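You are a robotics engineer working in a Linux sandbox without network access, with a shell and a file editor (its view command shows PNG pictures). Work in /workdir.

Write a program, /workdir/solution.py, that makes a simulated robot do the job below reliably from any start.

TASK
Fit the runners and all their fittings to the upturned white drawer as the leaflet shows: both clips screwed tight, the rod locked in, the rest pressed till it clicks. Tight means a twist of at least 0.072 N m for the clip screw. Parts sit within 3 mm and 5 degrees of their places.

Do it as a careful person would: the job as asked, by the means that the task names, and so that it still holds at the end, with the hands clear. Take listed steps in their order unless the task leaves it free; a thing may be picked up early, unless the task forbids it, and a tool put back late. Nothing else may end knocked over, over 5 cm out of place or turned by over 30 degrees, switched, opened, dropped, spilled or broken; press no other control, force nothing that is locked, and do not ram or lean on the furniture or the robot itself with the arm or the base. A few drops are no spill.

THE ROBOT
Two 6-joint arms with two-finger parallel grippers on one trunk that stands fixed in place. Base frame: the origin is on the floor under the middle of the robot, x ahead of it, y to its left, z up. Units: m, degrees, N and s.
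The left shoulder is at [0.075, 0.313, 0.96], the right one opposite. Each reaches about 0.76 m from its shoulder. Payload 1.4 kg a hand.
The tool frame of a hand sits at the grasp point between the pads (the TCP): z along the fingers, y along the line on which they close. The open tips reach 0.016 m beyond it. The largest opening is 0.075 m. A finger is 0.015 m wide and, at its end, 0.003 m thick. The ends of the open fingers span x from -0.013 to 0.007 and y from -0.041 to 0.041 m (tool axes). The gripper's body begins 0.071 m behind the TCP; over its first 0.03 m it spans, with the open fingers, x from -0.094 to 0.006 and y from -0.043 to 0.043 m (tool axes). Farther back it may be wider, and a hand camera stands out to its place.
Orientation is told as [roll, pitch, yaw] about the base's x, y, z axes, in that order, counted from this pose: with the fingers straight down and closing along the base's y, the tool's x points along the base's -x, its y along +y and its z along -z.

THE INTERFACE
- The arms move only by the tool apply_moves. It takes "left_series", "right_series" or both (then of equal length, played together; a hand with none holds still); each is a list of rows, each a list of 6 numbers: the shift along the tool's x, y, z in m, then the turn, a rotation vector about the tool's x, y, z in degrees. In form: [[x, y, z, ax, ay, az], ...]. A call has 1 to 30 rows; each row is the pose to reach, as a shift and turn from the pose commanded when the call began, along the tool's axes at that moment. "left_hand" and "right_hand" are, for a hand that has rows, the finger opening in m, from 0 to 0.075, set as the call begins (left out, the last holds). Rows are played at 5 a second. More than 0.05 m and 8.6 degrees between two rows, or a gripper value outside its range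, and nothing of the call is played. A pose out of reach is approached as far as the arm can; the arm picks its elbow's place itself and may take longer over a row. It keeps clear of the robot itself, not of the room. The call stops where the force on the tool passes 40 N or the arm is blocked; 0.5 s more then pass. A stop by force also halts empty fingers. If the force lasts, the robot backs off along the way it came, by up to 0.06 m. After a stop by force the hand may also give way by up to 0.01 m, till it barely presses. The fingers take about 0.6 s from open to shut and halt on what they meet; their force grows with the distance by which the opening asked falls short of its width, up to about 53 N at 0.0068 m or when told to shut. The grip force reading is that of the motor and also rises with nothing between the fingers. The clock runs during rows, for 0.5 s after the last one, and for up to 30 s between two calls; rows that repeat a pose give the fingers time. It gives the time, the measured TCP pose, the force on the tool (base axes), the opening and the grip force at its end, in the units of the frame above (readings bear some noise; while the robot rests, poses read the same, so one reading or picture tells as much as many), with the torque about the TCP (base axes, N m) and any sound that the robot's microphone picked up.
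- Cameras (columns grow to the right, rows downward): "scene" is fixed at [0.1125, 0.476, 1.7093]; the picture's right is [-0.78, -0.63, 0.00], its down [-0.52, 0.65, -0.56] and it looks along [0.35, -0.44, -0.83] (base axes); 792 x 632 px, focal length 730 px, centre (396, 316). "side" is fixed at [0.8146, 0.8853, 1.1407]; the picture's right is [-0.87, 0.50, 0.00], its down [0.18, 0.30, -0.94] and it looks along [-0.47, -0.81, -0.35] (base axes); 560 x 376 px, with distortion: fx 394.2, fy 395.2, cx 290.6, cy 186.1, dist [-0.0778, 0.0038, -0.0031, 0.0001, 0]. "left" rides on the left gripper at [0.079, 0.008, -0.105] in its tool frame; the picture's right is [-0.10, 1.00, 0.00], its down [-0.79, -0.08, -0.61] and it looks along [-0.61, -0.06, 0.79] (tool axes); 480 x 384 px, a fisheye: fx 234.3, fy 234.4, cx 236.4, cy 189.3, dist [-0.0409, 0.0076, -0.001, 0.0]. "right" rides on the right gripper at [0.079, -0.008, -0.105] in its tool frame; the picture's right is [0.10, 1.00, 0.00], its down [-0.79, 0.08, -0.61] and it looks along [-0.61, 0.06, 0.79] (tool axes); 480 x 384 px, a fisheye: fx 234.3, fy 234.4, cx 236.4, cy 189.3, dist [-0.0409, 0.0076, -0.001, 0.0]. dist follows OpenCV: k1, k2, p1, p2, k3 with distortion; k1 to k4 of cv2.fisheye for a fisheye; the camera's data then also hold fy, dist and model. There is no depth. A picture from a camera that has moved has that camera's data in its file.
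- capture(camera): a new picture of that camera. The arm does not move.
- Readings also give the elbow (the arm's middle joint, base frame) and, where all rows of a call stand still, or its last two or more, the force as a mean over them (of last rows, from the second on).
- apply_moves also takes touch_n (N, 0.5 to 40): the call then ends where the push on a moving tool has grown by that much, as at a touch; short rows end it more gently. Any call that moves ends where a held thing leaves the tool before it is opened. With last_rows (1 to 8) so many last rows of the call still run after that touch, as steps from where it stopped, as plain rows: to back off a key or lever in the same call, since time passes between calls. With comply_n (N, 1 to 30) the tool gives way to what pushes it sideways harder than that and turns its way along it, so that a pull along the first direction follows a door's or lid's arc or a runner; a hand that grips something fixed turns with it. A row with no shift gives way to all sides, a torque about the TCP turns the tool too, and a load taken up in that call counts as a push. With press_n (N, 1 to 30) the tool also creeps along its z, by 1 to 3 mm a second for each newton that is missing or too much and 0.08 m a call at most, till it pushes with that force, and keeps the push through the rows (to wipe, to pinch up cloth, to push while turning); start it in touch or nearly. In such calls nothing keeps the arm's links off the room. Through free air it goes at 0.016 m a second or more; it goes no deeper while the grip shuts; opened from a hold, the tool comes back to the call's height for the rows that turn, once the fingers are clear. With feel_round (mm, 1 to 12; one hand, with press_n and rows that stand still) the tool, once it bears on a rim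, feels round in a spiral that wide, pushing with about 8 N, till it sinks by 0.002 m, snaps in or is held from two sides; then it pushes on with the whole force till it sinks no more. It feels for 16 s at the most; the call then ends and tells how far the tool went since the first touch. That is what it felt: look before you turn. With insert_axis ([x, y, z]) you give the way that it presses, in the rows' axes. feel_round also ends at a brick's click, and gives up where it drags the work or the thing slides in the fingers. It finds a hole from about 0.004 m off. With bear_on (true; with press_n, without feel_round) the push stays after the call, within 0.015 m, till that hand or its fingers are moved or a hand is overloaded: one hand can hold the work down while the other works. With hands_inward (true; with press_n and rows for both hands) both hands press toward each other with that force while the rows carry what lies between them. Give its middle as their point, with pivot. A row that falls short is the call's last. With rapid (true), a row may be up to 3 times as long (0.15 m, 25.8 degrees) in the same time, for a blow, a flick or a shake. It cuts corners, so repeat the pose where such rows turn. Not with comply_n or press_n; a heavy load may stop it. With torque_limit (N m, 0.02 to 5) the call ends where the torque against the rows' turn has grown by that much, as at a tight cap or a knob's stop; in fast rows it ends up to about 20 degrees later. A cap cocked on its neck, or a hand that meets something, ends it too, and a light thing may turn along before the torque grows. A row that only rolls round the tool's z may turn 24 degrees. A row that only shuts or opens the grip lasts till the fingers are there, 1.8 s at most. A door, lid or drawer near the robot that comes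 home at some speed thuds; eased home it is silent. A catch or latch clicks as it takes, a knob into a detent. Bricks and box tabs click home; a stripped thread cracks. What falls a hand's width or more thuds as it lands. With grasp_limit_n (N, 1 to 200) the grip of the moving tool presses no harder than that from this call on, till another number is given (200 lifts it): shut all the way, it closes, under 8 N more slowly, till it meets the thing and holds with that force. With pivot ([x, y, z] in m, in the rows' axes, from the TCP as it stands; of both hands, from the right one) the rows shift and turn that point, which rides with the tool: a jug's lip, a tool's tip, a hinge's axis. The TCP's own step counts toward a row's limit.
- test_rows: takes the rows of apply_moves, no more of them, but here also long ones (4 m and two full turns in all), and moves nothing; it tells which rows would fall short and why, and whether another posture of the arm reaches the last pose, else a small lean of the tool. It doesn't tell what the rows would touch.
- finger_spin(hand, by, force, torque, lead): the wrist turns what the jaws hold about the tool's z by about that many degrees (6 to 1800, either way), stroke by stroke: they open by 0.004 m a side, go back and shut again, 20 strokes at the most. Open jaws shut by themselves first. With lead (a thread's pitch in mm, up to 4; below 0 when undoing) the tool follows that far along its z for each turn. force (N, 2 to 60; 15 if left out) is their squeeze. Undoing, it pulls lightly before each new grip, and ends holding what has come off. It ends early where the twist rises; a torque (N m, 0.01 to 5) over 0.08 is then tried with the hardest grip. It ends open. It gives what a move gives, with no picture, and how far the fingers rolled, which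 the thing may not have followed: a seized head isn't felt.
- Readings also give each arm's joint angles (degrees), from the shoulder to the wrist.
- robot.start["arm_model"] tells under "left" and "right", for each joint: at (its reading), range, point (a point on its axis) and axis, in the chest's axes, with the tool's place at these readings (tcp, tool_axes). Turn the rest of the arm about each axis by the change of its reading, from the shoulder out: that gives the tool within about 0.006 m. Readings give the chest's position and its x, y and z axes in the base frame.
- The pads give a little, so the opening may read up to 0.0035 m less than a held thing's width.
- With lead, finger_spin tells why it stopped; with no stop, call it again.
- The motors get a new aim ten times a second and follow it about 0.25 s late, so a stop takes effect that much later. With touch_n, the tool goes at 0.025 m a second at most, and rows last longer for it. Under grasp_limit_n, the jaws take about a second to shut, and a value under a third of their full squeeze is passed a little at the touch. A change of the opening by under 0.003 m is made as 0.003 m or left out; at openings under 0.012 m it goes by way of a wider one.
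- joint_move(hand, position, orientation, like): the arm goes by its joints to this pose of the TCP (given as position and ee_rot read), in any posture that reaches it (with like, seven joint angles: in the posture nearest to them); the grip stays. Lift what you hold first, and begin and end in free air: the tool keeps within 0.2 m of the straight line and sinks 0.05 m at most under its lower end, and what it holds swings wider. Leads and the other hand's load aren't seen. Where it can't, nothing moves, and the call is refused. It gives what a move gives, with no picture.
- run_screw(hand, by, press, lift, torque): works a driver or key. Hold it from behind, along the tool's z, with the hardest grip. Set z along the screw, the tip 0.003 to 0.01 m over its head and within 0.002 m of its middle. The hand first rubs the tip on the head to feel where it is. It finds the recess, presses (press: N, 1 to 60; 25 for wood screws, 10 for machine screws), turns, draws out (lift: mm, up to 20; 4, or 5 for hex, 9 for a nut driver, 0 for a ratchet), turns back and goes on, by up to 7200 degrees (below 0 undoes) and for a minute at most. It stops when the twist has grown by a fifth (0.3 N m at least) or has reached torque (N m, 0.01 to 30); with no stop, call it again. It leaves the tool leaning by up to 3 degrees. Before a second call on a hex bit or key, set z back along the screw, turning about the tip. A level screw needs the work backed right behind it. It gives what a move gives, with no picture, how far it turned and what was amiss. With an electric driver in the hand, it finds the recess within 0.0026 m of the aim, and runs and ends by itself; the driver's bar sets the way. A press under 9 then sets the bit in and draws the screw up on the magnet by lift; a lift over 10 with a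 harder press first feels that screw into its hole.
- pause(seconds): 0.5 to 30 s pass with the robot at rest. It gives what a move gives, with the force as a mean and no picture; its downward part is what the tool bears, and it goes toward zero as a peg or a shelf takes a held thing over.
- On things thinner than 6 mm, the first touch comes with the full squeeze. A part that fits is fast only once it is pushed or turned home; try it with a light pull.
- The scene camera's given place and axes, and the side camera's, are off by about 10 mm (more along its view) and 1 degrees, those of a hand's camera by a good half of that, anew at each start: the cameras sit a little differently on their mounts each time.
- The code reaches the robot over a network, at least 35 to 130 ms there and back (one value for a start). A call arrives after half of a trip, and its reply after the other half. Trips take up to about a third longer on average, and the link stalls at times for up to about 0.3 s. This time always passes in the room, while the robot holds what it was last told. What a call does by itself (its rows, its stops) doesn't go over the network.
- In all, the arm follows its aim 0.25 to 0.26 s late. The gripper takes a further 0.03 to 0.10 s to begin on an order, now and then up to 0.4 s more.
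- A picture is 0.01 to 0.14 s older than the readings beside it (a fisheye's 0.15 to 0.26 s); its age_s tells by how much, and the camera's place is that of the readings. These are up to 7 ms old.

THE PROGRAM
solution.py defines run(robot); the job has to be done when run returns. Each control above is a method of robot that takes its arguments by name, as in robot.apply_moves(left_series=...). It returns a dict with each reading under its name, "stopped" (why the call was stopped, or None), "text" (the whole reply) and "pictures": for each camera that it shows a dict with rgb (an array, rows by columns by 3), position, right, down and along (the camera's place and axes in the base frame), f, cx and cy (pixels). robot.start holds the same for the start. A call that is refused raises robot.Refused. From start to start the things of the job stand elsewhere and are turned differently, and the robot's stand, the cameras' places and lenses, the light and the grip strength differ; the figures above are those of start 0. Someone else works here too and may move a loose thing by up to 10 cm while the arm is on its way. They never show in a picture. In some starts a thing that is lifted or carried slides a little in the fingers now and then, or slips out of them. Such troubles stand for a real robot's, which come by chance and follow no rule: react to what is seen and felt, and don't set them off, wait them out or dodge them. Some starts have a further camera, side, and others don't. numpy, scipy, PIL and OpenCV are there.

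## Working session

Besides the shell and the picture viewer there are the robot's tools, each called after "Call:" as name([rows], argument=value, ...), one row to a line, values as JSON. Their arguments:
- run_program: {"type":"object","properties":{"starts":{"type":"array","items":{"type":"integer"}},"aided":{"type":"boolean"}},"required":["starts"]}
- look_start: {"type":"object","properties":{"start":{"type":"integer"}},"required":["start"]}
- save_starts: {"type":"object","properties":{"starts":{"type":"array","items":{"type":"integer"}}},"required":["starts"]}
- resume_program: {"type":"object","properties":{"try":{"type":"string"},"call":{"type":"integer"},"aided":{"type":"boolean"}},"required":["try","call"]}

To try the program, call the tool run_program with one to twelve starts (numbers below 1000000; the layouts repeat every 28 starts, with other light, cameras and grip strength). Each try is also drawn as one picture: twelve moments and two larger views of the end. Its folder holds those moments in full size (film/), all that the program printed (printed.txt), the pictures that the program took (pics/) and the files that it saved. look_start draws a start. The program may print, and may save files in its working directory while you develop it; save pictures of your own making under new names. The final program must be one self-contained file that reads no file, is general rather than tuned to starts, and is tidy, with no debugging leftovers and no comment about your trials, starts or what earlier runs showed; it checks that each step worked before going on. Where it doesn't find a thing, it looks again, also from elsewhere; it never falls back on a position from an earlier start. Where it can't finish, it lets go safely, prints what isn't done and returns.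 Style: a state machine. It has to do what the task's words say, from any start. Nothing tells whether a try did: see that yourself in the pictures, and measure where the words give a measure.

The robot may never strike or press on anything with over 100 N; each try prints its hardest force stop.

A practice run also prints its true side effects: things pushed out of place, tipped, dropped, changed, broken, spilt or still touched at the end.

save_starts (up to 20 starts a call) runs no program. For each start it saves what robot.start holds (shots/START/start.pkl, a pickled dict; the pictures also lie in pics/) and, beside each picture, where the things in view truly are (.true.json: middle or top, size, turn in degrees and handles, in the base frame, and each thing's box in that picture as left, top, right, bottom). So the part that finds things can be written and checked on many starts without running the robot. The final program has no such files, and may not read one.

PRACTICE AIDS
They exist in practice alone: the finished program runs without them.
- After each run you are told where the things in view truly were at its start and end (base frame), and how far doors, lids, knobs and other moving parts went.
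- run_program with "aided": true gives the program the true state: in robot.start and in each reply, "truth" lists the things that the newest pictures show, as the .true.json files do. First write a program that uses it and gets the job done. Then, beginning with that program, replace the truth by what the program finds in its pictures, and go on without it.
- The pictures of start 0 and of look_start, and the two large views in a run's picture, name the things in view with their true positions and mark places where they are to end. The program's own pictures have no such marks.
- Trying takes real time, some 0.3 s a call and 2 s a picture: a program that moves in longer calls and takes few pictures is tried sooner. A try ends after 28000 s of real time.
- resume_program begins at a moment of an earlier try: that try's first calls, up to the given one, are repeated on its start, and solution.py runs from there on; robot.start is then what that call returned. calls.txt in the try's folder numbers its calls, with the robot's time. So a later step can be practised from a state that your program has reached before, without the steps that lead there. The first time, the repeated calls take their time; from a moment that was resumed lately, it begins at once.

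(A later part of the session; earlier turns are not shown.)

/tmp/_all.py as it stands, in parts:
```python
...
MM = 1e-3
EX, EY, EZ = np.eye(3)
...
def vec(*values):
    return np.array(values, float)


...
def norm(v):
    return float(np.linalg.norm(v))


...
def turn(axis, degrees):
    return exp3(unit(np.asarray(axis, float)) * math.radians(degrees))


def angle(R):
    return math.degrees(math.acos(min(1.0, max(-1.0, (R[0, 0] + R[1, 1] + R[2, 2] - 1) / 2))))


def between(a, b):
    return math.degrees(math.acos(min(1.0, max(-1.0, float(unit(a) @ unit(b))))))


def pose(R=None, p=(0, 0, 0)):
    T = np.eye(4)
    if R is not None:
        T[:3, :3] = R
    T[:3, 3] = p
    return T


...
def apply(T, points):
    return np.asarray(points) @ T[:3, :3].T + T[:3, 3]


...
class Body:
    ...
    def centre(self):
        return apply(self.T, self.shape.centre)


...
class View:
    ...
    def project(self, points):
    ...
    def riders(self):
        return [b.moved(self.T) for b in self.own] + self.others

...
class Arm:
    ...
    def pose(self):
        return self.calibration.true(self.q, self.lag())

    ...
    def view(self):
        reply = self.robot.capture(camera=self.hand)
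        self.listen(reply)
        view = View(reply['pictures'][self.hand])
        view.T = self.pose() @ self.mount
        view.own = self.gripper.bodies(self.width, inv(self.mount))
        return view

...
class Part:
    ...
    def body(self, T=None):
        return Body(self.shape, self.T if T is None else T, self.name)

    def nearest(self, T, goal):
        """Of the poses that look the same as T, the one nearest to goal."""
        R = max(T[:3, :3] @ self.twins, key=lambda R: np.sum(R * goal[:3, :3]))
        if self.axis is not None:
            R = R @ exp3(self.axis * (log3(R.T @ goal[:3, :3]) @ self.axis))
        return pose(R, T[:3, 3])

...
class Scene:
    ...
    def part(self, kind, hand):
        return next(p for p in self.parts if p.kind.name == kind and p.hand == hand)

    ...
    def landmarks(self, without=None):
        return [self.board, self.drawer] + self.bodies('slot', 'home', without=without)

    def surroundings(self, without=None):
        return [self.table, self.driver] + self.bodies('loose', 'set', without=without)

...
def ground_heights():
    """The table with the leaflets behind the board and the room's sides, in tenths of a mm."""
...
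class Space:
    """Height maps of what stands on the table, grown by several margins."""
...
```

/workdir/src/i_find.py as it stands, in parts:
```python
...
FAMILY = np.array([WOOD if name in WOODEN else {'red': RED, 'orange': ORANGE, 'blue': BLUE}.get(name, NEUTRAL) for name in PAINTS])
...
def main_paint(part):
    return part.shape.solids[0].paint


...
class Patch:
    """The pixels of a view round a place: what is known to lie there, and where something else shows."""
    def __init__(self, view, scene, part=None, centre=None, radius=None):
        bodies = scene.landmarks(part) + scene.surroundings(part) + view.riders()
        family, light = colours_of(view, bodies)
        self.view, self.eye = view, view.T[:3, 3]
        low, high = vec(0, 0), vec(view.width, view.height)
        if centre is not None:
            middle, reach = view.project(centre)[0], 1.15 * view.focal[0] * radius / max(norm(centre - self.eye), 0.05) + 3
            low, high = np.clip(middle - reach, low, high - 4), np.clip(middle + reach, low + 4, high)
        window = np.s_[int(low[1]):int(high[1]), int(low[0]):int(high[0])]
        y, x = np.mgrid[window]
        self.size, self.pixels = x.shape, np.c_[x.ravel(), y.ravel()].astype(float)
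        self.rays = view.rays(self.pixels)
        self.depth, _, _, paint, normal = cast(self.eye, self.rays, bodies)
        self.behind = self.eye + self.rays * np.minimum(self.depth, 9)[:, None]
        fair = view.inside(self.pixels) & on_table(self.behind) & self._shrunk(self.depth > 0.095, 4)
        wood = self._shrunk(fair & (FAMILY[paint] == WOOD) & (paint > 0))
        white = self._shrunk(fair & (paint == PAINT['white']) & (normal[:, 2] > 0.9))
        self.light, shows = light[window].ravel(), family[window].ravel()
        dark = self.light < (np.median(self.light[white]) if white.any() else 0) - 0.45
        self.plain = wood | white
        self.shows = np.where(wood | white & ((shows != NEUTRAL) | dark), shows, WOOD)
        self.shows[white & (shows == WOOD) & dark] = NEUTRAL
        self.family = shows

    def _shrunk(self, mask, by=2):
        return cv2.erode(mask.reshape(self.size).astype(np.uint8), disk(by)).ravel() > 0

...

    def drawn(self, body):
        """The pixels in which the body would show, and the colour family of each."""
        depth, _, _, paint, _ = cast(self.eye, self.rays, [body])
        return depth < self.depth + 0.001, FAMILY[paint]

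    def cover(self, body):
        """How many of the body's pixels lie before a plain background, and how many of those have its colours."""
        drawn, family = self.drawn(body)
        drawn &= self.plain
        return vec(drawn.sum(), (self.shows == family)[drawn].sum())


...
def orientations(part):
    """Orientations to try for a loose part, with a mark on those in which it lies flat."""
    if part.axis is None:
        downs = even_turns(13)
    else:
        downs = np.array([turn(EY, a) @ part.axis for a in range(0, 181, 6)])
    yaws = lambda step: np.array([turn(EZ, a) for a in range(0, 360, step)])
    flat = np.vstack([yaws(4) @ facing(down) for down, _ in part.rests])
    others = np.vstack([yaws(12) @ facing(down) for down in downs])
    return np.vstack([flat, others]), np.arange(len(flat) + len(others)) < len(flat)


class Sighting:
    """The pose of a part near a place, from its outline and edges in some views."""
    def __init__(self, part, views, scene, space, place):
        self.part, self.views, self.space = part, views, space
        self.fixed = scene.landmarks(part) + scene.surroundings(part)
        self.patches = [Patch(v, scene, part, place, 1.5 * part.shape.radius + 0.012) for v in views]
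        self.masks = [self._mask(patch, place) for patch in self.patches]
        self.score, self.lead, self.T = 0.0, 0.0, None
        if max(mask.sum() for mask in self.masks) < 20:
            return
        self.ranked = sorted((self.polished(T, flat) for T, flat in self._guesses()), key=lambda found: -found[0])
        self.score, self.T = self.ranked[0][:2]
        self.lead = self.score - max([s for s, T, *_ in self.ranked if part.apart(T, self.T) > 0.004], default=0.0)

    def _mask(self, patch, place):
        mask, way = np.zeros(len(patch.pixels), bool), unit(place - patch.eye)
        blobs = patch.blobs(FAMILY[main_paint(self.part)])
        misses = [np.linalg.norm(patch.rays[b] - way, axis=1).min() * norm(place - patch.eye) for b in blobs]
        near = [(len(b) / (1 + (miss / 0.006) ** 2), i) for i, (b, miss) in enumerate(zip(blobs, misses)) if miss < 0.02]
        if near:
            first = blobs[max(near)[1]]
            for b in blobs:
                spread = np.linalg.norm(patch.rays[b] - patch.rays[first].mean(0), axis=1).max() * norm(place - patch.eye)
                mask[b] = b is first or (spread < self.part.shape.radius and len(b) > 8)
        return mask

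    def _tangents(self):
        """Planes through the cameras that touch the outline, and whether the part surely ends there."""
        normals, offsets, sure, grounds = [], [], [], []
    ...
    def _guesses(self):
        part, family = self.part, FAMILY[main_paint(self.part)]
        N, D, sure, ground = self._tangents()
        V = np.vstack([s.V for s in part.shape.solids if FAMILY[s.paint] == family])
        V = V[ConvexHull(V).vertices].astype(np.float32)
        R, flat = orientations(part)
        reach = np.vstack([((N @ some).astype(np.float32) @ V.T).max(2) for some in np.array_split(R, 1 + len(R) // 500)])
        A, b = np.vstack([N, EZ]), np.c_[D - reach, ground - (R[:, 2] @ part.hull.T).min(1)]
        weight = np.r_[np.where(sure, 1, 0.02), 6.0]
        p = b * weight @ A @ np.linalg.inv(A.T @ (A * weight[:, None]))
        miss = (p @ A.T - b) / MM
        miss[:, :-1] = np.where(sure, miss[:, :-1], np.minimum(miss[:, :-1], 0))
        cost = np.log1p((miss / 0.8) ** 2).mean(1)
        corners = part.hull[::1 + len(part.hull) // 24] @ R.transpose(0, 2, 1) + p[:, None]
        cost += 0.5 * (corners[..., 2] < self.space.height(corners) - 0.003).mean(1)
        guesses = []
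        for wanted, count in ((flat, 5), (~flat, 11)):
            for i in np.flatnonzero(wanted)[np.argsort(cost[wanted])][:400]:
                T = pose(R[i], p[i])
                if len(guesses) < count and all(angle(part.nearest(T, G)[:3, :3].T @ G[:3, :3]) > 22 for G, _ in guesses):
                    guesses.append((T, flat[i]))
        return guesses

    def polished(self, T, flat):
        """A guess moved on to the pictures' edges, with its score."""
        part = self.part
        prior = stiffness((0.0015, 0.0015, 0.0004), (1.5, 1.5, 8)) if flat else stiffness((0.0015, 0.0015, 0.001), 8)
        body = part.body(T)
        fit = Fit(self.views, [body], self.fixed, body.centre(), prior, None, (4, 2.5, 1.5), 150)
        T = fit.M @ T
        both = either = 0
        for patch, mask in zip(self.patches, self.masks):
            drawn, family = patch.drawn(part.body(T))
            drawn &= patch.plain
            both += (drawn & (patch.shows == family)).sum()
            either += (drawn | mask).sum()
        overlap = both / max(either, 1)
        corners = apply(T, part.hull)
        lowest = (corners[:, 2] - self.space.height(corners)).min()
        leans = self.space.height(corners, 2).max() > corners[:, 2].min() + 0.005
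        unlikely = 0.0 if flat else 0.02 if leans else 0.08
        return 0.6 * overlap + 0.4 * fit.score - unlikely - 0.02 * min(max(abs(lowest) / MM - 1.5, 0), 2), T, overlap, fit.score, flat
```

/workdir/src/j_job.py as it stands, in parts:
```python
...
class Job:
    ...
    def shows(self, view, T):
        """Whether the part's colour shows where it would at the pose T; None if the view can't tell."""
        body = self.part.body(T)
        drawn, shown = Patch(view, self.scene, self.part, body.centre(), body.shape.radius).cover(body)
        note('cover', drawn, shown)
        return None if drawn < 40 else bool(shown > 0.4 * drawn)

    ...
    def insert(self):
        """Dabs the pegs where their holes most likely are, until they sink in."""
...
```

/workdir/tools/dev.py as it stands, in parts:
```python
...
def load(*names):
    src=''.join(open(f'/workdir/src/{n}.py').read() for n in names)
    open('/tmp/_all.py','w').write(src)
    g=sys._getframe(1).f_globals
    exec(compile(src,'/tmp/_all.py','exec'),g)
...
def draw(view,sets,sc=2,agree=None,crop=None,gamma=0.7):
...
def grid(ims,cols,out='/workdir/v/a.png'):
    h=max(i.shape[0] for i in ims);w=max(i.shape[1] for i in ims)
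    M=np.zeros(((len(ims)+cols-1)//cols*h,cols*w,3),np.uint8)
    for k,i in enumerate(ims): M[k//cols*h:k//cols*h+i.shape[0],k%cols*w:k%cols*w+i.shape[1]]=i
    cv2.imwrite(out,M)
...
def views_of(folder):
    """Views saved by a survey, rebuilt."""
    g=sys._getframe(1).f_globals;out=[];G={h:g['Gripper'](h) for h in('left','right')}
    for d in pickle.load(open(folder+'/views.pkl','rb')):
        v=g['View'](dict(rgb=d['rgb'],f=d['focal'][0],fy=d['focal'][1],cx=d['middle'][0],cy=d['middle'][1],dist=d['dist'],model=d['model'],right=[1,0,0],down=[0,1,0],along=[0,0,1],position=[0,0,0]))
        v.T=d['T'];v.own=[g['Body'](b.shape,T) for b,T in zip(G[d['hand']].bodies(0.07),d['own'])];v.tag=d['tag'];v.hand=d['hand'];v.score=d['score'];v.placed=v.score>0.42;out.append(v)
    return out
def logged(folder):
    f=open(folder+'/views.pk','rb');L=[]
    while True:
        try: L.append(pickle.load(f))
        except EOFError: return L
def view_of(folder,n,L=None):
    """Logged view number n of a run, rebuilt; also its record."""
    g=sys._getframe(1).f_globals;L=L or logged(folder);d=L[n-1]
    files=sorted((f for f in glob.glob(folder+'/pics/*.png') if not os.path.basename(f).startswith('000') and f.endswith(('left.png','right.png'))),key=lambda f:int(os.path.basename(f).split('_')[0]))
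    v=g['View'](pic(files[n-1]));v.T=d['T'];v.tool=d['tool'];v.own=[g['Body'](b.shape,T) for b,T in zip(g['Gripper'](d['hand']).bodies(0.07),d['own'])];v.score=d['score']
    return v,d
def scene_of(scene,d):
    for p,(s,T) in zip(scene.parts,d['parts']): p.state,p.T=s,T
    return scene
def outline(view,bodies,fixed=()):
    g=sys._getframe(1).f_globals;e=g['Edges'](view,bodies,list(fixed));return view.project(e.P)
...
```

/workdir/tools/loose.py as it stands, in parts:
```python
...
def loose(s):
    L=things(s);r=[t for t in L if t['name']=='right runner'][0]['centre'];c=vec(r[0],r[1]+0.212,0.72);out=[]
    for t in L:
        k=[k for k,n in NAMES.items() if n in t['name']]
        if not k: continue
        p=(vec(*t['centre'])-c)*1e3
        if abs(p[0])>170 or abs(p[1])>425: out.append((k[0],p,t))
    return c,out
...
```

```bash
cd /workdir; grep -n "view" runs/024_start30/log.txt | awk '$2>=43 && $2<=53 || $2>=735 && $2<=750 || $2>=580&& $2<=592' | cut -c1-60; grep -n "view" runs/024_start33/log.txt | awk '$2>=134 && $2<=150' | cut -c1-60; cat tools/t_sight.py; sed -n '/^class Fit/,/^def best_swings/p' src/c_vision.py
```

```text
28:   47   view 11 #23 0.8 [-0.3 -0.2 0.3 -0.1 -0.2 -0.0]
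30:   53   view 12 #25 0.68 [-0.7 -0.4 -0.5 -0.2 0.0 0.0]
274:  580   view 71 #256 0.65 [-0.6 0.4 -0.1 -0.1 0.1 0.0]
279:  591   view 72 #262 0.68 [0.7 0.8 0.1 -0.1 0.0 0.0]
354:  739   view 86 #326 0.72 [0.3 1.8 -0.0 0.0 -0.2 -0.0]
359:  742   view 87 #328 0.77 [0.2 1.2 0.4 -0.2 0.2 0.2]
361:  744   view 88 #330 0.67 [-0.7 1.2 -3.3 -0.3 0.4 0.1]
363:  750   view 89 #332 0.63 [0.7 1.5 0.5 0.0 -0.2 0.1]
83:  137   view 32 #72 0.6 [-1.0 -0.9 0.4 -0.0 -0.1 -0.2]
85:  141   view 33 #74 0.58 [-1.5 0.5 0.1 0.1 0.1 -0.0]
88:  146   view 34 #76 0.72 [0.1 -0.4 1.0 -0.2 0.3 -0.3]
91:  150   view 35 #78 0.7 [-0.5 -1.2 0.7 -0.2 -0.0 -0.2]
import sys;sys.path.insert(0,'/workdir/tools');from dev import *
load('a_base','b_shapes','c_vision','d_models','e_arm','f_scene','g_space','i_find')
LL=pickle.load(open('/workdir/v/loose.pkl','rb'));scene=Scene();ground=ground_heights();ims=[];NV=int(os.environ.get('NV',2));found={}
for f in sorted(glob.glob('/workdir/runs/01[57]_start*')):
    s=int(f.split('start')[1])
    if len(sys.argv)>1 and str(s) not in sys.argv: continue
    L=LL[s%28][1];A=[v for v in views_of(f) if v.placed];V=[v for v in A if v.tag in('survey','rest')]
    for p in scene.parts: p.state='slot'
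    for p in scene.parts:
        c=sum(Patch(v,scene,p,p.body().centre(),p.shape.radius).cover(p.body()) for v in V if v.hand==p.hand)
        if c[1]<0.25*c[0]: p.state='lost'
    space=Space(ground,scene.landmarks()+[scene.driver]);line=[]
    for i,(k,q,t) in enumerate(L):
        p=scene.part(k,'left' if q[1]>0 else 'right');W=[v for v in A if v.tag==i][:NV];t0=time.time()
        if not W: continue
        S=Sighting(p,W,scene,space,q*MM+vec(0.003,-0.003,0))
        if S.T is None: line.append(f'{k} NONE');continue
        tilt=between(S.T[:3,2],EZ);e=(apply(S.T,p.shape.centre)-q*MM)*1e3;r=S.ranked[0]
        bad=abs(tilt-t['tilt'])>7 or norm(e)>3 or S.score<0.6 or S.lead<0.03
        line.append(f"{k} t{t['tilt']}/{tilt:.0f} e{norm(e):.1f} {r[2]:.2f} {r[3]:.2f} L{S.lead:.2f}" if bad else f'{k[:3]} {S.score:.2f}')
        if bad:
            for v in W:
                E=Edges(v,[p.body(S.T)],S.fixed+v.riders());im=draw(v,[v.project(E.P)],3,None,(*v.project(q*MM)[0],74));cv2.putText(im,f'{s} {k}',(2,12),0,0.45,(0,255,255));ims.append(im)
    print(s,' | '.join(line),f'{time.time()-t0:.1f}')
if ims: grid(ims[:36],6)
class Fit:
    """The rigid motion M that lays the moving bodies' edges on those of the pictures."""

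    def __init__(self, views, moving, fixed, centre, prior, start=None, reaches=(6, 4, 2.5, 1.5), most=900):
        M = np.eye(4) if start is None else start
        self.M, self.score, self.count, self.covariance = M, 0.0, 0, np.linalg.inv(prior)
        sets, basis = [], None
        for reach in reaches:
            if basis is None or self._drift(sets, M @ inv(basis)) > 1.0:
                now, basis = [b.moved(M) for b in moving], M
                sets = [e for e in (Edges(v, now, fixed + v.riders(), most) for v in views) if len(e) > 3]
            if not sets:
                return
            found = [e.search(M @ inv(basis), reach) for e in sets]
            for width in (0.5 * reach, 0.3 * reach, 0.25 * reach):
                H, g = prior.copy(), -prior @ offset_of(M, centre)
                pivot, misses = apply(M, centre), []
                for e, (px, normal, merit) in zip(sets, found):
                    miss, J = e.linear(M @ inv(basis), px, normal, pivot)
                    w = merit * e.weight / (1 + (miss / max(width, 0.5)) ** 2) ** 2
                    w = w / (0.35 ** 2 * (2 + len(e) / 40))
                    H += J.T @ (J * w[:, None])
                    g += J.T @ (w * miss)
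                    misses.append(miss)
                M = nudge(np.linalg.solve(H, g), pivot) @ M
        self.M, self.sets, self.covariance = M, sets, np.linalg.inv(H)
        self.agree = [f[2] * np.exp(-0.5 * (miss / 0.7) ** 2) for f, miss in zip(found, misses)]
        self.count = sum(len(e) for e in sets)
        self.score = float(sum(a @ e.weight for a, e in zip(self.agree, sets)) / sum(e.weight.sum() for e in sets))

    @staticmethod
    def _drift(sets, M):
        return max(np.abs(e.view.project(apply(M, e.P)) - e.view.project(e.P)).max() for e in sets)


def best_swings(view, moving, fixed, reach, rolls=(0,), keep=1):
```

```bash
cd /workdir; cat > /tmp/t.py <<'E'
import sys;sys.path.insert(0,'/workdir/tools')
from dev import *
load('a_base','b_shapes','c_vision','d_models','e_arm','f_scene','g_space','i_find')
ims=[]
for F,ns,c in(('runs/024_start30',(11,12,86,88,89),(186,-95,8)),('runs/024_start33',(32,33,34,35),(187,-383,8))):
  L=logged(F)
  for n in ns:
    v,d=view_of(F,n,L);ims.append(draw(v,[],3,None,(*v.project(vec(*c)*MM)[0],80)))
F='runs/024_start30';L=logged(F);v,d=view_of(F,72,L);sc=scene_of(Scene(),d);p=sc.part('damper','right')
ims.append(draw(v,[outline(v,[p.body(p.slot)],v.riders())],1,None,(*v.project(p.slot[:3,3])[0],240)))
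grid(ims,5)
E
python /tmp/t.py
```

```text
(no output)
```

View /workdir/v/a.png

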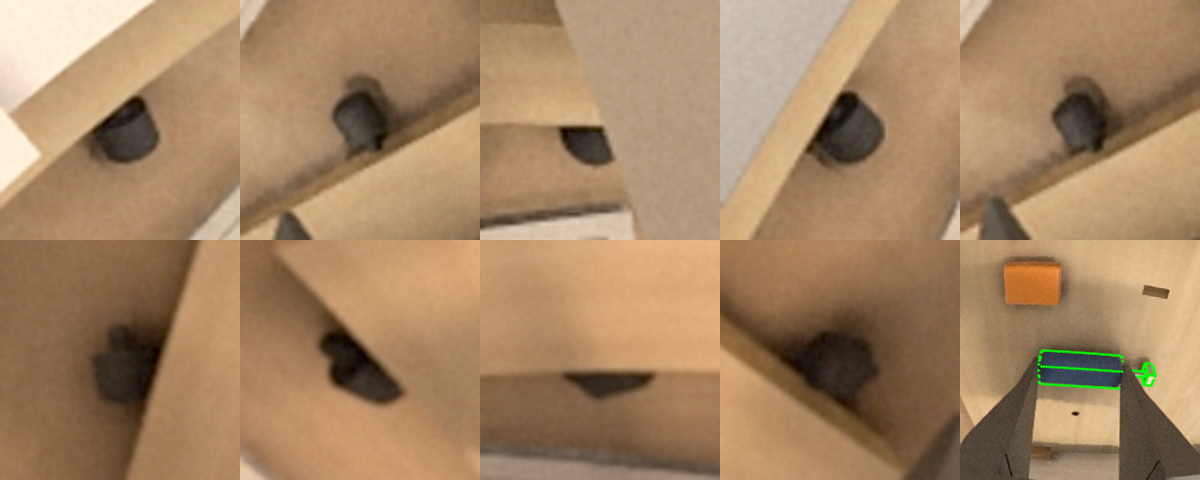

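```bash
cd /workdir; cat > /tmp/t.py <<'E'
import sys;sys.path.insert(0,'/workdir/tools')
from dev import *
load('a_base','b_shapes','c_vision','d_models','e_arm','f_scene','g_space','i_find')
sc=Scene()
for p in sc.parts:
    if p.hand=='left': print(p.name,len(p.shape.points),round(p.shape.radius*1e3),[(round(between(d,-EZ)),round(m)) for d,m in p.rests])
G=ground_heights()
for F,nss,c,name in(('runs/024_start30',((11,12),(88,89),(11,12,88,89)),(186,-95,8),'buffer'),('runs/024_start33',((32,33),(32,33,34,35)),(187,-383,8),'buffer')):
  L=logged(F)
  for ns in nss:
    V=[view_of(F,n,L)[0] for n in ns];scene_of(sc,L[ns[0]-1]);p=sc.part(name,'right');p.state='lost';sp=Space(G,sc.landmarks()+sc.surroundings()[1:])
    S=Sighting(p,V,sc,sp,vec(*c)*MM);print(ns,[f'{r[0]:.2f} t{between(r[1][:3,2],EZ):.0f} y{math.degrees(math.atan2(r[1][1,2],r[1][0,2])):.0f} o{r[2]:.2f} e{r[3]:.2f} {r[4]:d} z{apply(r[1],p.shape.centre)[2]*1e3:.1f}' for r in S.ranked[:5]])
E
python /tmp/t.py; cat tools/t_plan.py
```

```text
left clip 684 38 [(180, 70), (8, 33), (90, 12), (90, 12), (90, 12), (90, 14), (90, 14)]
left screw 264 12 [(82, 42), (0, 8), (180, 27)]
left wheel 304 14 [(90, 23), (180, 64), (41, 26), (0, 14)]
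left lever 896 25 [(90, 13), (0, 11), (90, 31), (90, 7), (167, 32), (90, 31), (30, 8)]
left runner 694 119 [(90, 39), (147, 18), (44, 5), (23, 26), (90, 41)]
left damper 974 38 [(90, 35), (90, 35), (0, 11), (180, 37), (90, 11)]
left buffer 384 12 [(90, 16), (112, 5), (0, 10), (180, 43)]
left bearing 436 22 [(90, 41), (90, 34), (180, 41), (36, 14), (41, 15), (0, 9)]
rod 1180 124 [(0, 79)]
left lock 564 18 [(90, 10), (29, 3), (0, 25), (180, 63), (90, 12)]
(11, 12) ['0.73 t40 y-137 o0.80 e0.68 0 z8.2', '0.67 t55 y-158 o0.78 e0.56 0 z7.8', '0.67 t144 y43 o0.80 e0.52 0 z11.5', '0.67 t37 y-157 o0.78 e0.54 0 z9.4', '0.65 t112 y-0 o0.74 e0.61 1 z9.7']
(88, 89) ['0.71 t40 y-139 o0.80 e0.64 0 z8.3', '0.68 t36 y-161 o0.77 e0.59 0 z9.7', '0.66 t133 y46 o0.77 e0.54 0 z11.4', '0.65 t158 y-34 o0.76 e0.54 0 z11.8', '0.65 t46 y179 o0.77 e0.52 0 z8.4']
(11, 12, 88, 89) ['0.72 t43 y-141 o0.79 e0.67 0 z8.4', '0.70 t38 y-146 o0.79 e0.61 0 z8.7', '0.67 t135 y45 o0.78 e0.55 0 z11.5', '0.66 t31 y-175 o0.77 e0.55 0 z10.1', '0.64 t180 y114 o0.78 e0.44 1 z10.5']
(32, 33) ['0.56 t112 y75 o0.67 e0.39 1 z10.1', '0.54 t112 y87 o0.66 e0.37 1 z9.5', '0.53 t65 y-116 o0.68 e0.35 0 z8.4', '0.51 t62 y-96 o0.68 e0.31 0 z7.9', '0.49 t112 y42 o0.60 e0.32 1 z10.1']
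(32, 33, 34, 35) ['0.51 t112 y92 o0.64 e0.31 1 z9.4', '0.50 t65 y150 o0.66 e0.32 0 z7.1', '0.47 t55 y125 o0.64 e0.28 0 z8.0', '0.47 t161 y-141 o0.63 e0.28 0 z10.3', '0.45 t133 y-42 o0.64 e0.23 0 z9.9']
import sys;sys.path.insert(0,'/workdir/tools');from dev import *
load('a_base','b_shapes','c_vision','d_models','e_arm','f_scene','g_space','i_find','h_grasp')
class FakeArm:
    def __init__(s,hand,board):
        s.hand=hand;s.side=SIGN[hand];s.calibration=Calibration(hand,board);s.gripper=Gripper(hand);s.mount=s.gripper.camera;s.opening=0.03
        s.rest=s.q=solve(hand,pose(DOWN,(0.27,0.42*s.side,0.97)))
ORDER=[(k,h) for ks in(('clip',),('screw',),('lever','wheel'),('runner',),('damper','buffer'),('bearing',),('rod',),('lock',)) for h in SIGN for k in ks if (k,h)!=('rod','right')]
def att(T):
    z=T[:3,2];return f"lean{between(z,-EZ):.0f}{'c' if T[2,0]<-0.05 else 'f'} cz{T[2,1]:.1f}"
if __name__=='__main__':
    scene=Scene();ground=ground_heights()
    for p in scene.parts:
        if p.hand=='left':
            t0=time.time();p.grips=g=Grips.of(p);print(p.name,len(g),f'{time.time()-t0:.1f}s',np.unique((g.width*1e3).round()),np.percentile(g.cost,[0,25,50,90]).round(1),[(round(between(d,-EZ)),round(m)) for d,m in p.rests])
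    for bx,by in((.353,-.015),(.453,.035),(.503,-.115),(.553,-.065)):
        board=pose(None,(bx,by,.72));arm=FakeArm('left',board);print(bx,by)
        for p in scene.parts: p.state,p.T='slot',p.slot
        for k,h in ORDER:
            p=scene.part(k,h)
            if h=='left':
                t0=time.time();space=Space(ground,scene.landmarks(p)+[scene.driver]);t1=time.time();P=Plan(arm,p,space);t=P.take()
                if t is None: print('  ',k,'NONE')
                else:
                    L=P.leave(t.held,t.width);G=inv(t.held);print('  ',k,f'{t.cost:.1f} w{t.width*1e3:.0f} o{t.opening*1e3:.0f}',att(t.tool),'tip',(apply(G,(0,0,TIP))*1e3).round(),'c',G[:3,1].round(),L and (L[1],att(L[0]@G)),f'{t1-t0:.1f} {time.time()-t1:.1f}s')
            p.state,p.T='home',p.seat
```

```bash
cd /workdir; cat > /tmp/t.py <<'E'
import sys;sys.path.insert(0,'/workdir/tools')
from dev import *
load('a_base','b_shapes','c_vision','d_models','e_arm','f_scene','g_space','i_find')
sc=Scene();G=ground_heights();ims=[]
for F,nss,c,name in(('runs/024_start30',((11,12),),(186,-95,8),'buffer'),('runs/024_start33',((32,33,35),),(187,-383,8),'buffer')):
  L=logged(F)
  for ns in nss:
    V=[view_of(F,n,L)[0] for n in ns];scene_of(sc,L[ns[0]-1]);p=sc.part(name,'right');p.state='lost';sp=Space(G,sc.landmarks()+sc.surroundings()[1:])
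    S=Sighting(p,V,sc,sp,vec(*c)*MM);out=[]
    for y in range(0,360,20):
        R=turn(EZ,y)@turn(EY,90);out.append(S.polished(pose(R,vec(*c)*MM-R@p.shape.centre),True))
    out.sort(key=lambda r:-r[0])
    print(ns,[f'{r[0]:.2f} t{between(r[1][:3,2],EZ):.0f} y{math.degrees(math.atan2(r[1][1,2],r[1][0,2])):.0f} o{r[2]:.2f} e{r[3]:.2f} {(apply(r[1],p.shape.centre)*1e3).round(1)}' for r in out[:3]])
    print([(round(between(T[:3,2],EZ)),round(math.degrees(math.atan2(T[1,2],T[0,2])))) for T,f in S._guesses()])
    for v,pa,m in zip(V,S.patches,S.masks):
        im=draw(v,[outline(v,[p.body(out[0][1])],S.fixed+v.riders())],4,None,(*v.project(vec(*c)*MM)[0],60));ims.append(im)
        M=np.zeros((384,480,3),np.uint8);px=pa.pixels.astype(int);M[px[pa.plain,1],px[pa.plain,0],0]=150;M[px[m,1],px[m,0],1]=255
        d=pa.drawn(p.body(out[0][1]))[0];M[px[d,1],px[d,0],2]=255
        x,y=v.project(vec(*c)*MM)[0].astype(int);ims.append(cv2.resize(M[y-30:y+30,x-30:x+30],None,fx=4,fy=4,interpolation=0))
grid(ims,4)
E
python /tmp/t.py
```

```text
(11, 12) ['0.65 t90 y-6 o0.76 e0.60 [185.2 -94.7   7.8]', '0.62 t90 y-17 o0.76 e0.51 [185.2 -94.1   8.1]', '0.56 t90 y-153 o0.72 e0.31 [187.9 -95.7   8. ]']
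[(112, 16), (180, -8), (112, 140), (112, 40), (112, -12), (144, 36), (36, -156), (138, 0), (42, -120), (60, -156), (156, 84)]
(32, 33, 35) ['0.65 t90 y111 o0.73 e0.52 [ 186.6 -383.     8. ]', '0.65 t90 y109 o0.73 e0.51 [ 186.5 -383.1    8. ]', '0.50 t90 y-101 o0.65 e0.27 [ 186.2 -382.6    7.6]']
[(112, 92), (90, -92), (90, 88), (90, 112), (112, 68), (54, -72), (54, -108), (66, -48), (78, -72), (132, 108), (162, -48)]
```

View /workdir/v/a.png

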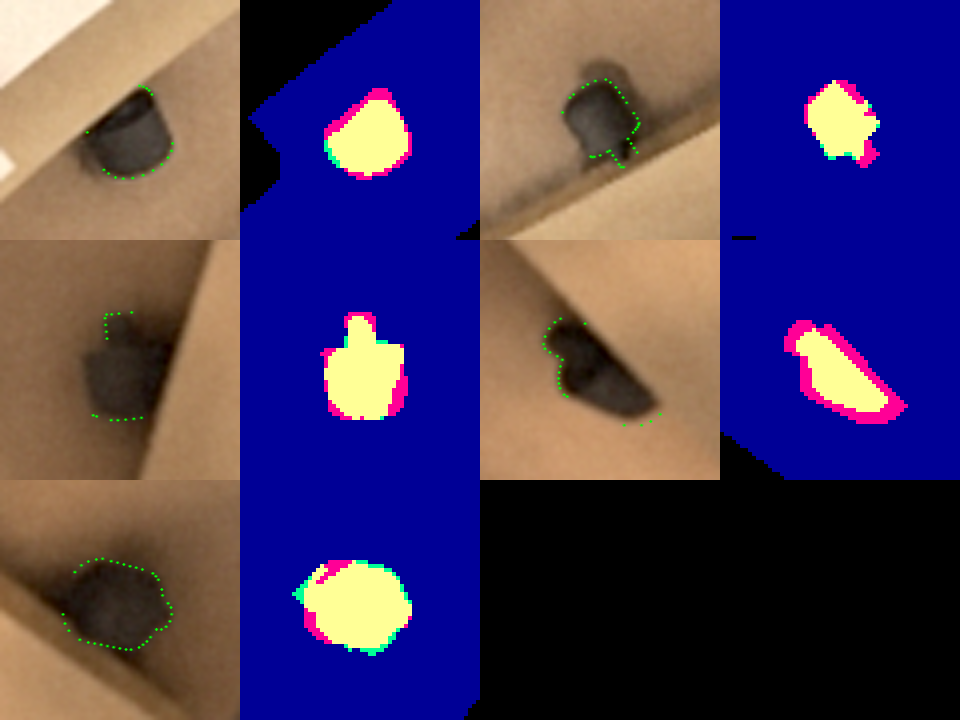

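```bash
cd /workdir; export OMP_NUM_THREADS=1; cat > tools/t_sight2.py <<'E'
"""Sighting on all saved close views; prints the wrong ones and a summary."""
import sys;sys.path.insert(0,'/workdir/tools');from dev import *
load('a_base','b_shapes','c_vision','d_models','e_arm','f_scene','g_space','i_find')
LL=pickle.load(open('/workdir/v/loose.pkl','rb'));scene=Scene();ground=ground_heights();NV=int(os.environ.get('NV',2));R=[]
for f in sorted(glob.glob('/workdir/runs/01[57]_start*'))[int(sys.argv[1])::2]:
    s=int(f.split('start')[1]);L=LL[s%28][1];A=[v for v in views_of(f) if v.placed];V=[v for v in A if v.tag in('survey','rest')]
    for p in scene.parts: p.state='slot'
    for p in scene.parts:
        c=sum(Patch(v,scene,p,p.body().centre(),p.shape.radius).cover(p.body()) for v in V if v.hand==p.hand)
        if c[1]<0.25*c[0]: p.state='lost'
    space=Space(ground,scene.landmarks()+[scene.driver])
    for i,(k,q,t) in enumerate(L):
        p=scene.part(k,'left' if q[1]>0 else 'right');W=[v for v in A if v.tag==i][:NV];t0=time.time()
        if not W: continue
        S=Sighting(p,W,scene,space,q*MM+vec(0.003,-0.003,0))
        if S.T is None: print(s,k,'NONE');continue
        tilt=between(S.T[:3,2],EZ);e=norm(apply(S.T,p.shape.centre)-q*MM)*1e3;r=S.ranked[0];bad=abs(tilt-t['tilt'])>8 or e>3
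        R.append((bad,S.score,S.lead,e,time.time()-t0))
        if bad: print(s,f"{k} t{t['tilt']}/{tilt:.0f} e{e:.1f} s{S.score:.2f} o{r[2]:.2f} e{r[3]:.2f} L{S.lead:.2f}",[f'{x[0]:.2f} t{between(x[1][:3,2],EZ):.0f}' for x in S.ranked[1:4]])
R=np.array(R);g=R[:,0]==0;print('n',len(R),'bad',int(R[:,0].sum()),'good: score',np.percentile(R[g,1],[0,10,50]).round(2),'lead',np.percentile(R[g,2],[10,25,50]).round(2),'err',R[g,3].mean().round(2),'t',R[:,4].mean().round(1))
E
(python tools/t_sight2.py 0 > /tmp/a.txt &  python tools/t_sight2.py 1 > /tmp/b.txt; wait); cat /tmp/a.txt /tmp/b.txt
```

```text
196 lever t90/90 e16.1 s0.37 o0.54 e0.11 L0.05 ['0.32 t146', '0.31 t123', '0.31 t90']
196 buffer t91/112 e5.7 s0.58 o0.77 e0.29 L0.01 ['0.57 t90', '0.56 t112', '0.56 t90']
198 wheel t90/0 e6.7 s0.36 o0.58 e0.12 L0.01 ['0.35 t90', '0.35 t90', '0.34 t90']
198 buffer t91/50 e3.0 s0.66 o0.77 e0.55 L0.03 ['0.64 t90', '0.63 t180', '0.62 t112']
200 bearing t90/98 e8.5 s0.58 o0.84 e0.24 L0.03 ['0.56 t89', '0.52 t42', '0.52 t78']
200 buffer t145/36 e3.3 s0.67 o0.82 e0.64 L0.06 ['0.63 t37', '0.62 t147', '0.60 t112']
202 bearing t90/180 e4.2 s0.80 o0.80 e0.79 L0.20 ['0.60 t0', '0.54 t90', '0.50 t36']
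202 buffer t91/90 e11.0 s0.29 o0.44 e0.16 L0.02 ['0.27 t90', '0.26 t90', '0.26 t90']
206 lock t8/29 e1.2 s0.72 o0.88 e0.48 L0.00 ['0.72 t1', '0.66 t21', '0.65 t168']
206 wheel t90/41 e3.7 s0.52 o0.79 e0.13 L0.00 ['0.52 t153', '0.52 t41', '0.51 t20']
206 buffer t91/90 e3.5 s0.63 o0.74 e0.46 L0.06 ['0.57 t112', '0.52 t52', '0.49 t90']
197 lever t90/88 e10.8 s0.60 o0.76 e0.47 L0.05 ['0.55 t162', '0.42 t127', '0.41 t1']
197 buffer t91/112 e5.7 s0.49 o0.68 e0.21 L0.04 ['0.45 t112', '0.44 t90', '0.44 t112']
199 clip t36/144 e5.9 s0.70 o0.84 e0.55 L0.15 ['0.55 t147', '0.52 t29', '0.51 t30']
199 bearing t113/158 e4.1 s0.71 o0.83 e0.57 L0.01 ['0.69 t68', '0.65 t121', '0.64 t35']
201 damper t90/89 e11.4 s0.76 o0.90 e0.56 L0.11 ['0.66 t179', '0.60 t54', '0.57 t90']
201 buffer t91/112 e3.2 s0.55 o0.67 e0.37 L0.01 ['0.55 t112', '0.54 t90', '0.53 t145']
205 wheel t38/144 e7.3 s0.69 o0.93 e0.37 L0.00 ['0.68 t32', '0.68 t40', '0.62 t145']
205 wheel t60/130 e8.6 s0.44 o0.64 e0.18 L0.04 ['0.40 t58', '0.40 t0', '0.39 t41']
205 buffer t91/112 e5.9 s0.34 o0.48 e0.23 L0.07 ['0.27 t112', '0.27 t90', '0.27 t90']Traceback (most recent call last):
  File "/workdir/tools/t_sight2.py", line 6, in <module>
    s=int(f.split('start')[1]);L=LL[s%28][1];A=[v for v in views_of(f) if v.placed];V=[v for v in A if v.tag in('survey','rest')]
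                                                           ~~~~~~~~^^^
  File "/workdir/tools/dev.py", line 38, in views_of
    for d in pickle.load(open(folder+'/views.pkl','rb')):
                         ~~~~^^^^^^^^^^^^^^^^^^^^^^^^^^
FileNotFoundError: [Errno 2] No such file or directory: '/workdir/runs/017_start53/views.pkl'
Traceback (most recent call last):
  File "/workdir/tools/t_sight2.py", line 6, in <module>
    s=int(f.split('start')[1]);L=LL[s%28][1];A=[v for v in views_of(f) if v.placed];V=[v for v in A if v.tag in('survey','rest')]
                                                           ~~~~~~~~^^^
  File "/workdir/tools/dev.py", line 38, in views_of
    for d in pickle.load(open(folder+'/views.pkl','rb')):
                         ~~~~^^^^^^^^^^^^^^^^^^^^^^^^^^
FileNotFoundError: [Errno 2] No such file or directory: '/workdir/runs/017_start55/views.pkl'
```

```bash
cd /workdir; export OMP_NUM_THREADS=1; python - <<'E'
s=open('src/i_find.py').read()
s=s.replace("""        self.light, shows = light[window].ravel(), family[window].ravel()
""","""        self.rgb, self.light, shows = view.rgb[window], light[window].ravel(), family[window].ravel()
""")
s=s.replace("""    def drawn(self, body):
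        \"\"\"The pixels in which""","""    def filled(self, mask):
        \"\"\"The mask with those pixels of its blurred rim that are more like its inside than like what lies round it.\"\"\"
        def mean(where):
            weight = where.reshape(self.size).astype(np.float32)
            share = cv2.GaussianBlur(weight, (0, 0), 2.0)[..., None] + 1e-6
            return cv2.GaussianBlur(self.rgb * weight[..., None], (0, 0), 2.0) / share

        rim = ~self._shrunk(~mask, 2)
        inside, outside = (((self.rgb - mean(where)) ** 2).sum(2).ravel() for where in (mask, ~rim))
        return mask | rim & self.plain & (inside < outside)

    def drawn(self, body):
        \"\"\"The pixels in which""")
s=s.replace("""                mask[b] = b is first or (spread < self.part.shape.radius and len(b) > 8)
        return mask
""","""                mask[b] = b is first or (spread < self.part.shape.radius and len(b) > 8)
            mask = patch.filled(mask)
            patch.shows[mask] = FAMILY[main_paint(self.part)]
        return mask
""")
s=s.replace('''    """Orientations to try for a loose part, with a mark on those in which it lies flat."""''','''    """Orientations to try for a loose part, each with the number of its rest, or -1 if it leans."""''')
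s=s.replace("""    return np.vstack([flat, others]), np.arange(len(flat) + len(others)) < len(flat)""","""    return np.vstack([flat, others]), np.r_[np.repeat(np.arange(len(part.rests)), 90), np.full(len(others), -1)]""")
s=s.replace("R, flat = orientations(part)","R, rests = orientations(part)")
s=s.replace("""        for wanted, count in ((flat, 5), (~flat, 11)):
            for i in np.flatnonzero(wanted)[np.argsort(cost[wanted])][:400]:
                T = pose(R[i], p[i])
                if len(guesses) < count and all(angle(part.nearest(T, G)[:3, :3].T @ G[:3, :3]) > 22 for G, _ in guesses):
                    guesses.append((T, flat[i]))
""","""        for wanted, more in [(rests == k, 1) for k, rest in enumerate(part.rests) if rest[1] > 9] + [(rests >= 0, 4), (rests < 0, 6)]:
            count = len(guesses) + more
            for i in np.flatnonzero(wanted)[np.argsort(cost[wanted])][:400]:
                T = pose(R[i], p[i])
                if len(guesses) < count and all(angle(part.nearest(T, G)[:3, :3].T @ G[:3, :3]) > 22 for G, _ in guesses):
                    guesses.append((T, part.rests[rests[i]][1] if rests[i] >= 0 else 0))
""")
s=s.replace("""(self.polished(T, flat) for T, flat in self._guesses())""","""(self.polished(*guess) for guess in self._guesses())""")
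s=s.replace('''    def polished(self, T, flat):
        """A guess moved on to the pictures' edges, with its score."""
        part = self.part
''','''    def polished(self, T, steadiness):
        """A guess moved on to the pictures' edges, with its score; steadiness is the tilt that its rest survives, if it has one."""
        part, flat = self.part, steadiness > 0
''')
s=s.replace("unlikely = 0.0 if flat else 0.02 if leans else 0.08","unlikely = np.interp(steadiness, (5, 15), (0.06, 0)) if flat else 0.045 if leans else 0.1")
open('src/i_find.py','w').write(s)
E
sed -i "s/01\[57\]_start\*')/015_start*')/" tools/t_sight2.py; ls runs | grep "01[57]" | tr '\n' ' '; (python tools/t_sight2.py 0 > /tmp/a.txt &  python tools/t_sight2.py 1 > /tmp/b.txt; wait); cat /tmp/a.txt /tmp/b.txt
```

```text
015_start196 015_start197 015_start198 015_start199 015_start200 015_start201 015_start202 015_start203 015_start204 015_start205 015_start206 015_start207 017_start53 017_start55 017_start66 017_start83 196 lever t90/167 e16.3 s0.36 o0.54 e0.09 L0.03 ['0.34 t90', '0.33 t90', '0.33 t90']
196 buffer t91/90 e4.6 s0.69 o0.87 e0.41 L0.00 ['0.68 t90', '0.63 t91', '0.59 t90']
198 wheel t90/41 e5.6 s0.38 o0.61 e0.13 L0.01 ['0.37 t0', '0.36 t90', '0.34 t90']
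200 bearing t90/89 e4.9 s0.74 o0.91 e0.58 L0.06 ['0.68 t179', '0.65 t1', '0.62 t35']
200 buffer t145/180 e0.5 s0.59 o0.67 e0.48 L0.03 ['0.57 t90', '0.55 t90', '0.53 t37']
202 buffer t91/90 e10.7 s0.29 o0.44 e0.16 L0.02 ['0.27 t90', '0.27 t90', '0.24 t90']
204 lock t25/27 e3.4 s0.61 o0.87 e0.39 L0.04 ['0.57 t150', '0.56 t41', '0.53 t23']
204 wheel t38/0 e1.2 s0.54 o0.91 e0.11 L0.00 ['0.54 t41', '0.54 t41', '0.53 t22']
206 wheel t90/41 e2.9 s0.53 o0.79 e0.13 L0.00 ['0.52 t41', '0.51 t41', '0.49 t61']
206 buffer t91/90 e3.6 s0.58 o0.71 e0.40 L0.07 ['0.52 t90', '0.50 t90', '0.49 t90']
n 25 bad 10 good: score [0.56 0.7  0.74] lead [0.03 0.07 0.1 ] err 0.71 t 0.4
197 lever t90/170 e17.6 s0.54 o0.75 e0.33 L0.01 ['0.52 t90', '0.50 t90', '0.47 t167']
197 buffer t91/90 e4.7 s0.44 o0.63 e0.16 L0.01 ['0.43 t135', '0.42 t112', '0.42 t83']
199 wheel t38/41 e3.6 s0.56 o0.82 e0.18 L0.02 ['0.54 t29', '0.52 t0', '0.49 t144']
201 damper t90/89 e11.5 s0.79 o0.95 e0.55 L0.11 ['0.68 t179', '0.63 t90', '0.58 t90']
205 wheel t60/41 e1.6 s0.40 o0.57 e0.13 L0.03 ['0.36 t0', '0.35 t180', '0.35 t41']
205 buffer t91/112 e6.2 s0.31 o0.46 e0.33 L0.02 ['0.29 t180', '0.26 t0', '0.26 t90']
n 29 bad 6 good: score [0.58 0.63 0.74] lead [0.02 0.05 0.11] err 0.94 t 0.4
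```

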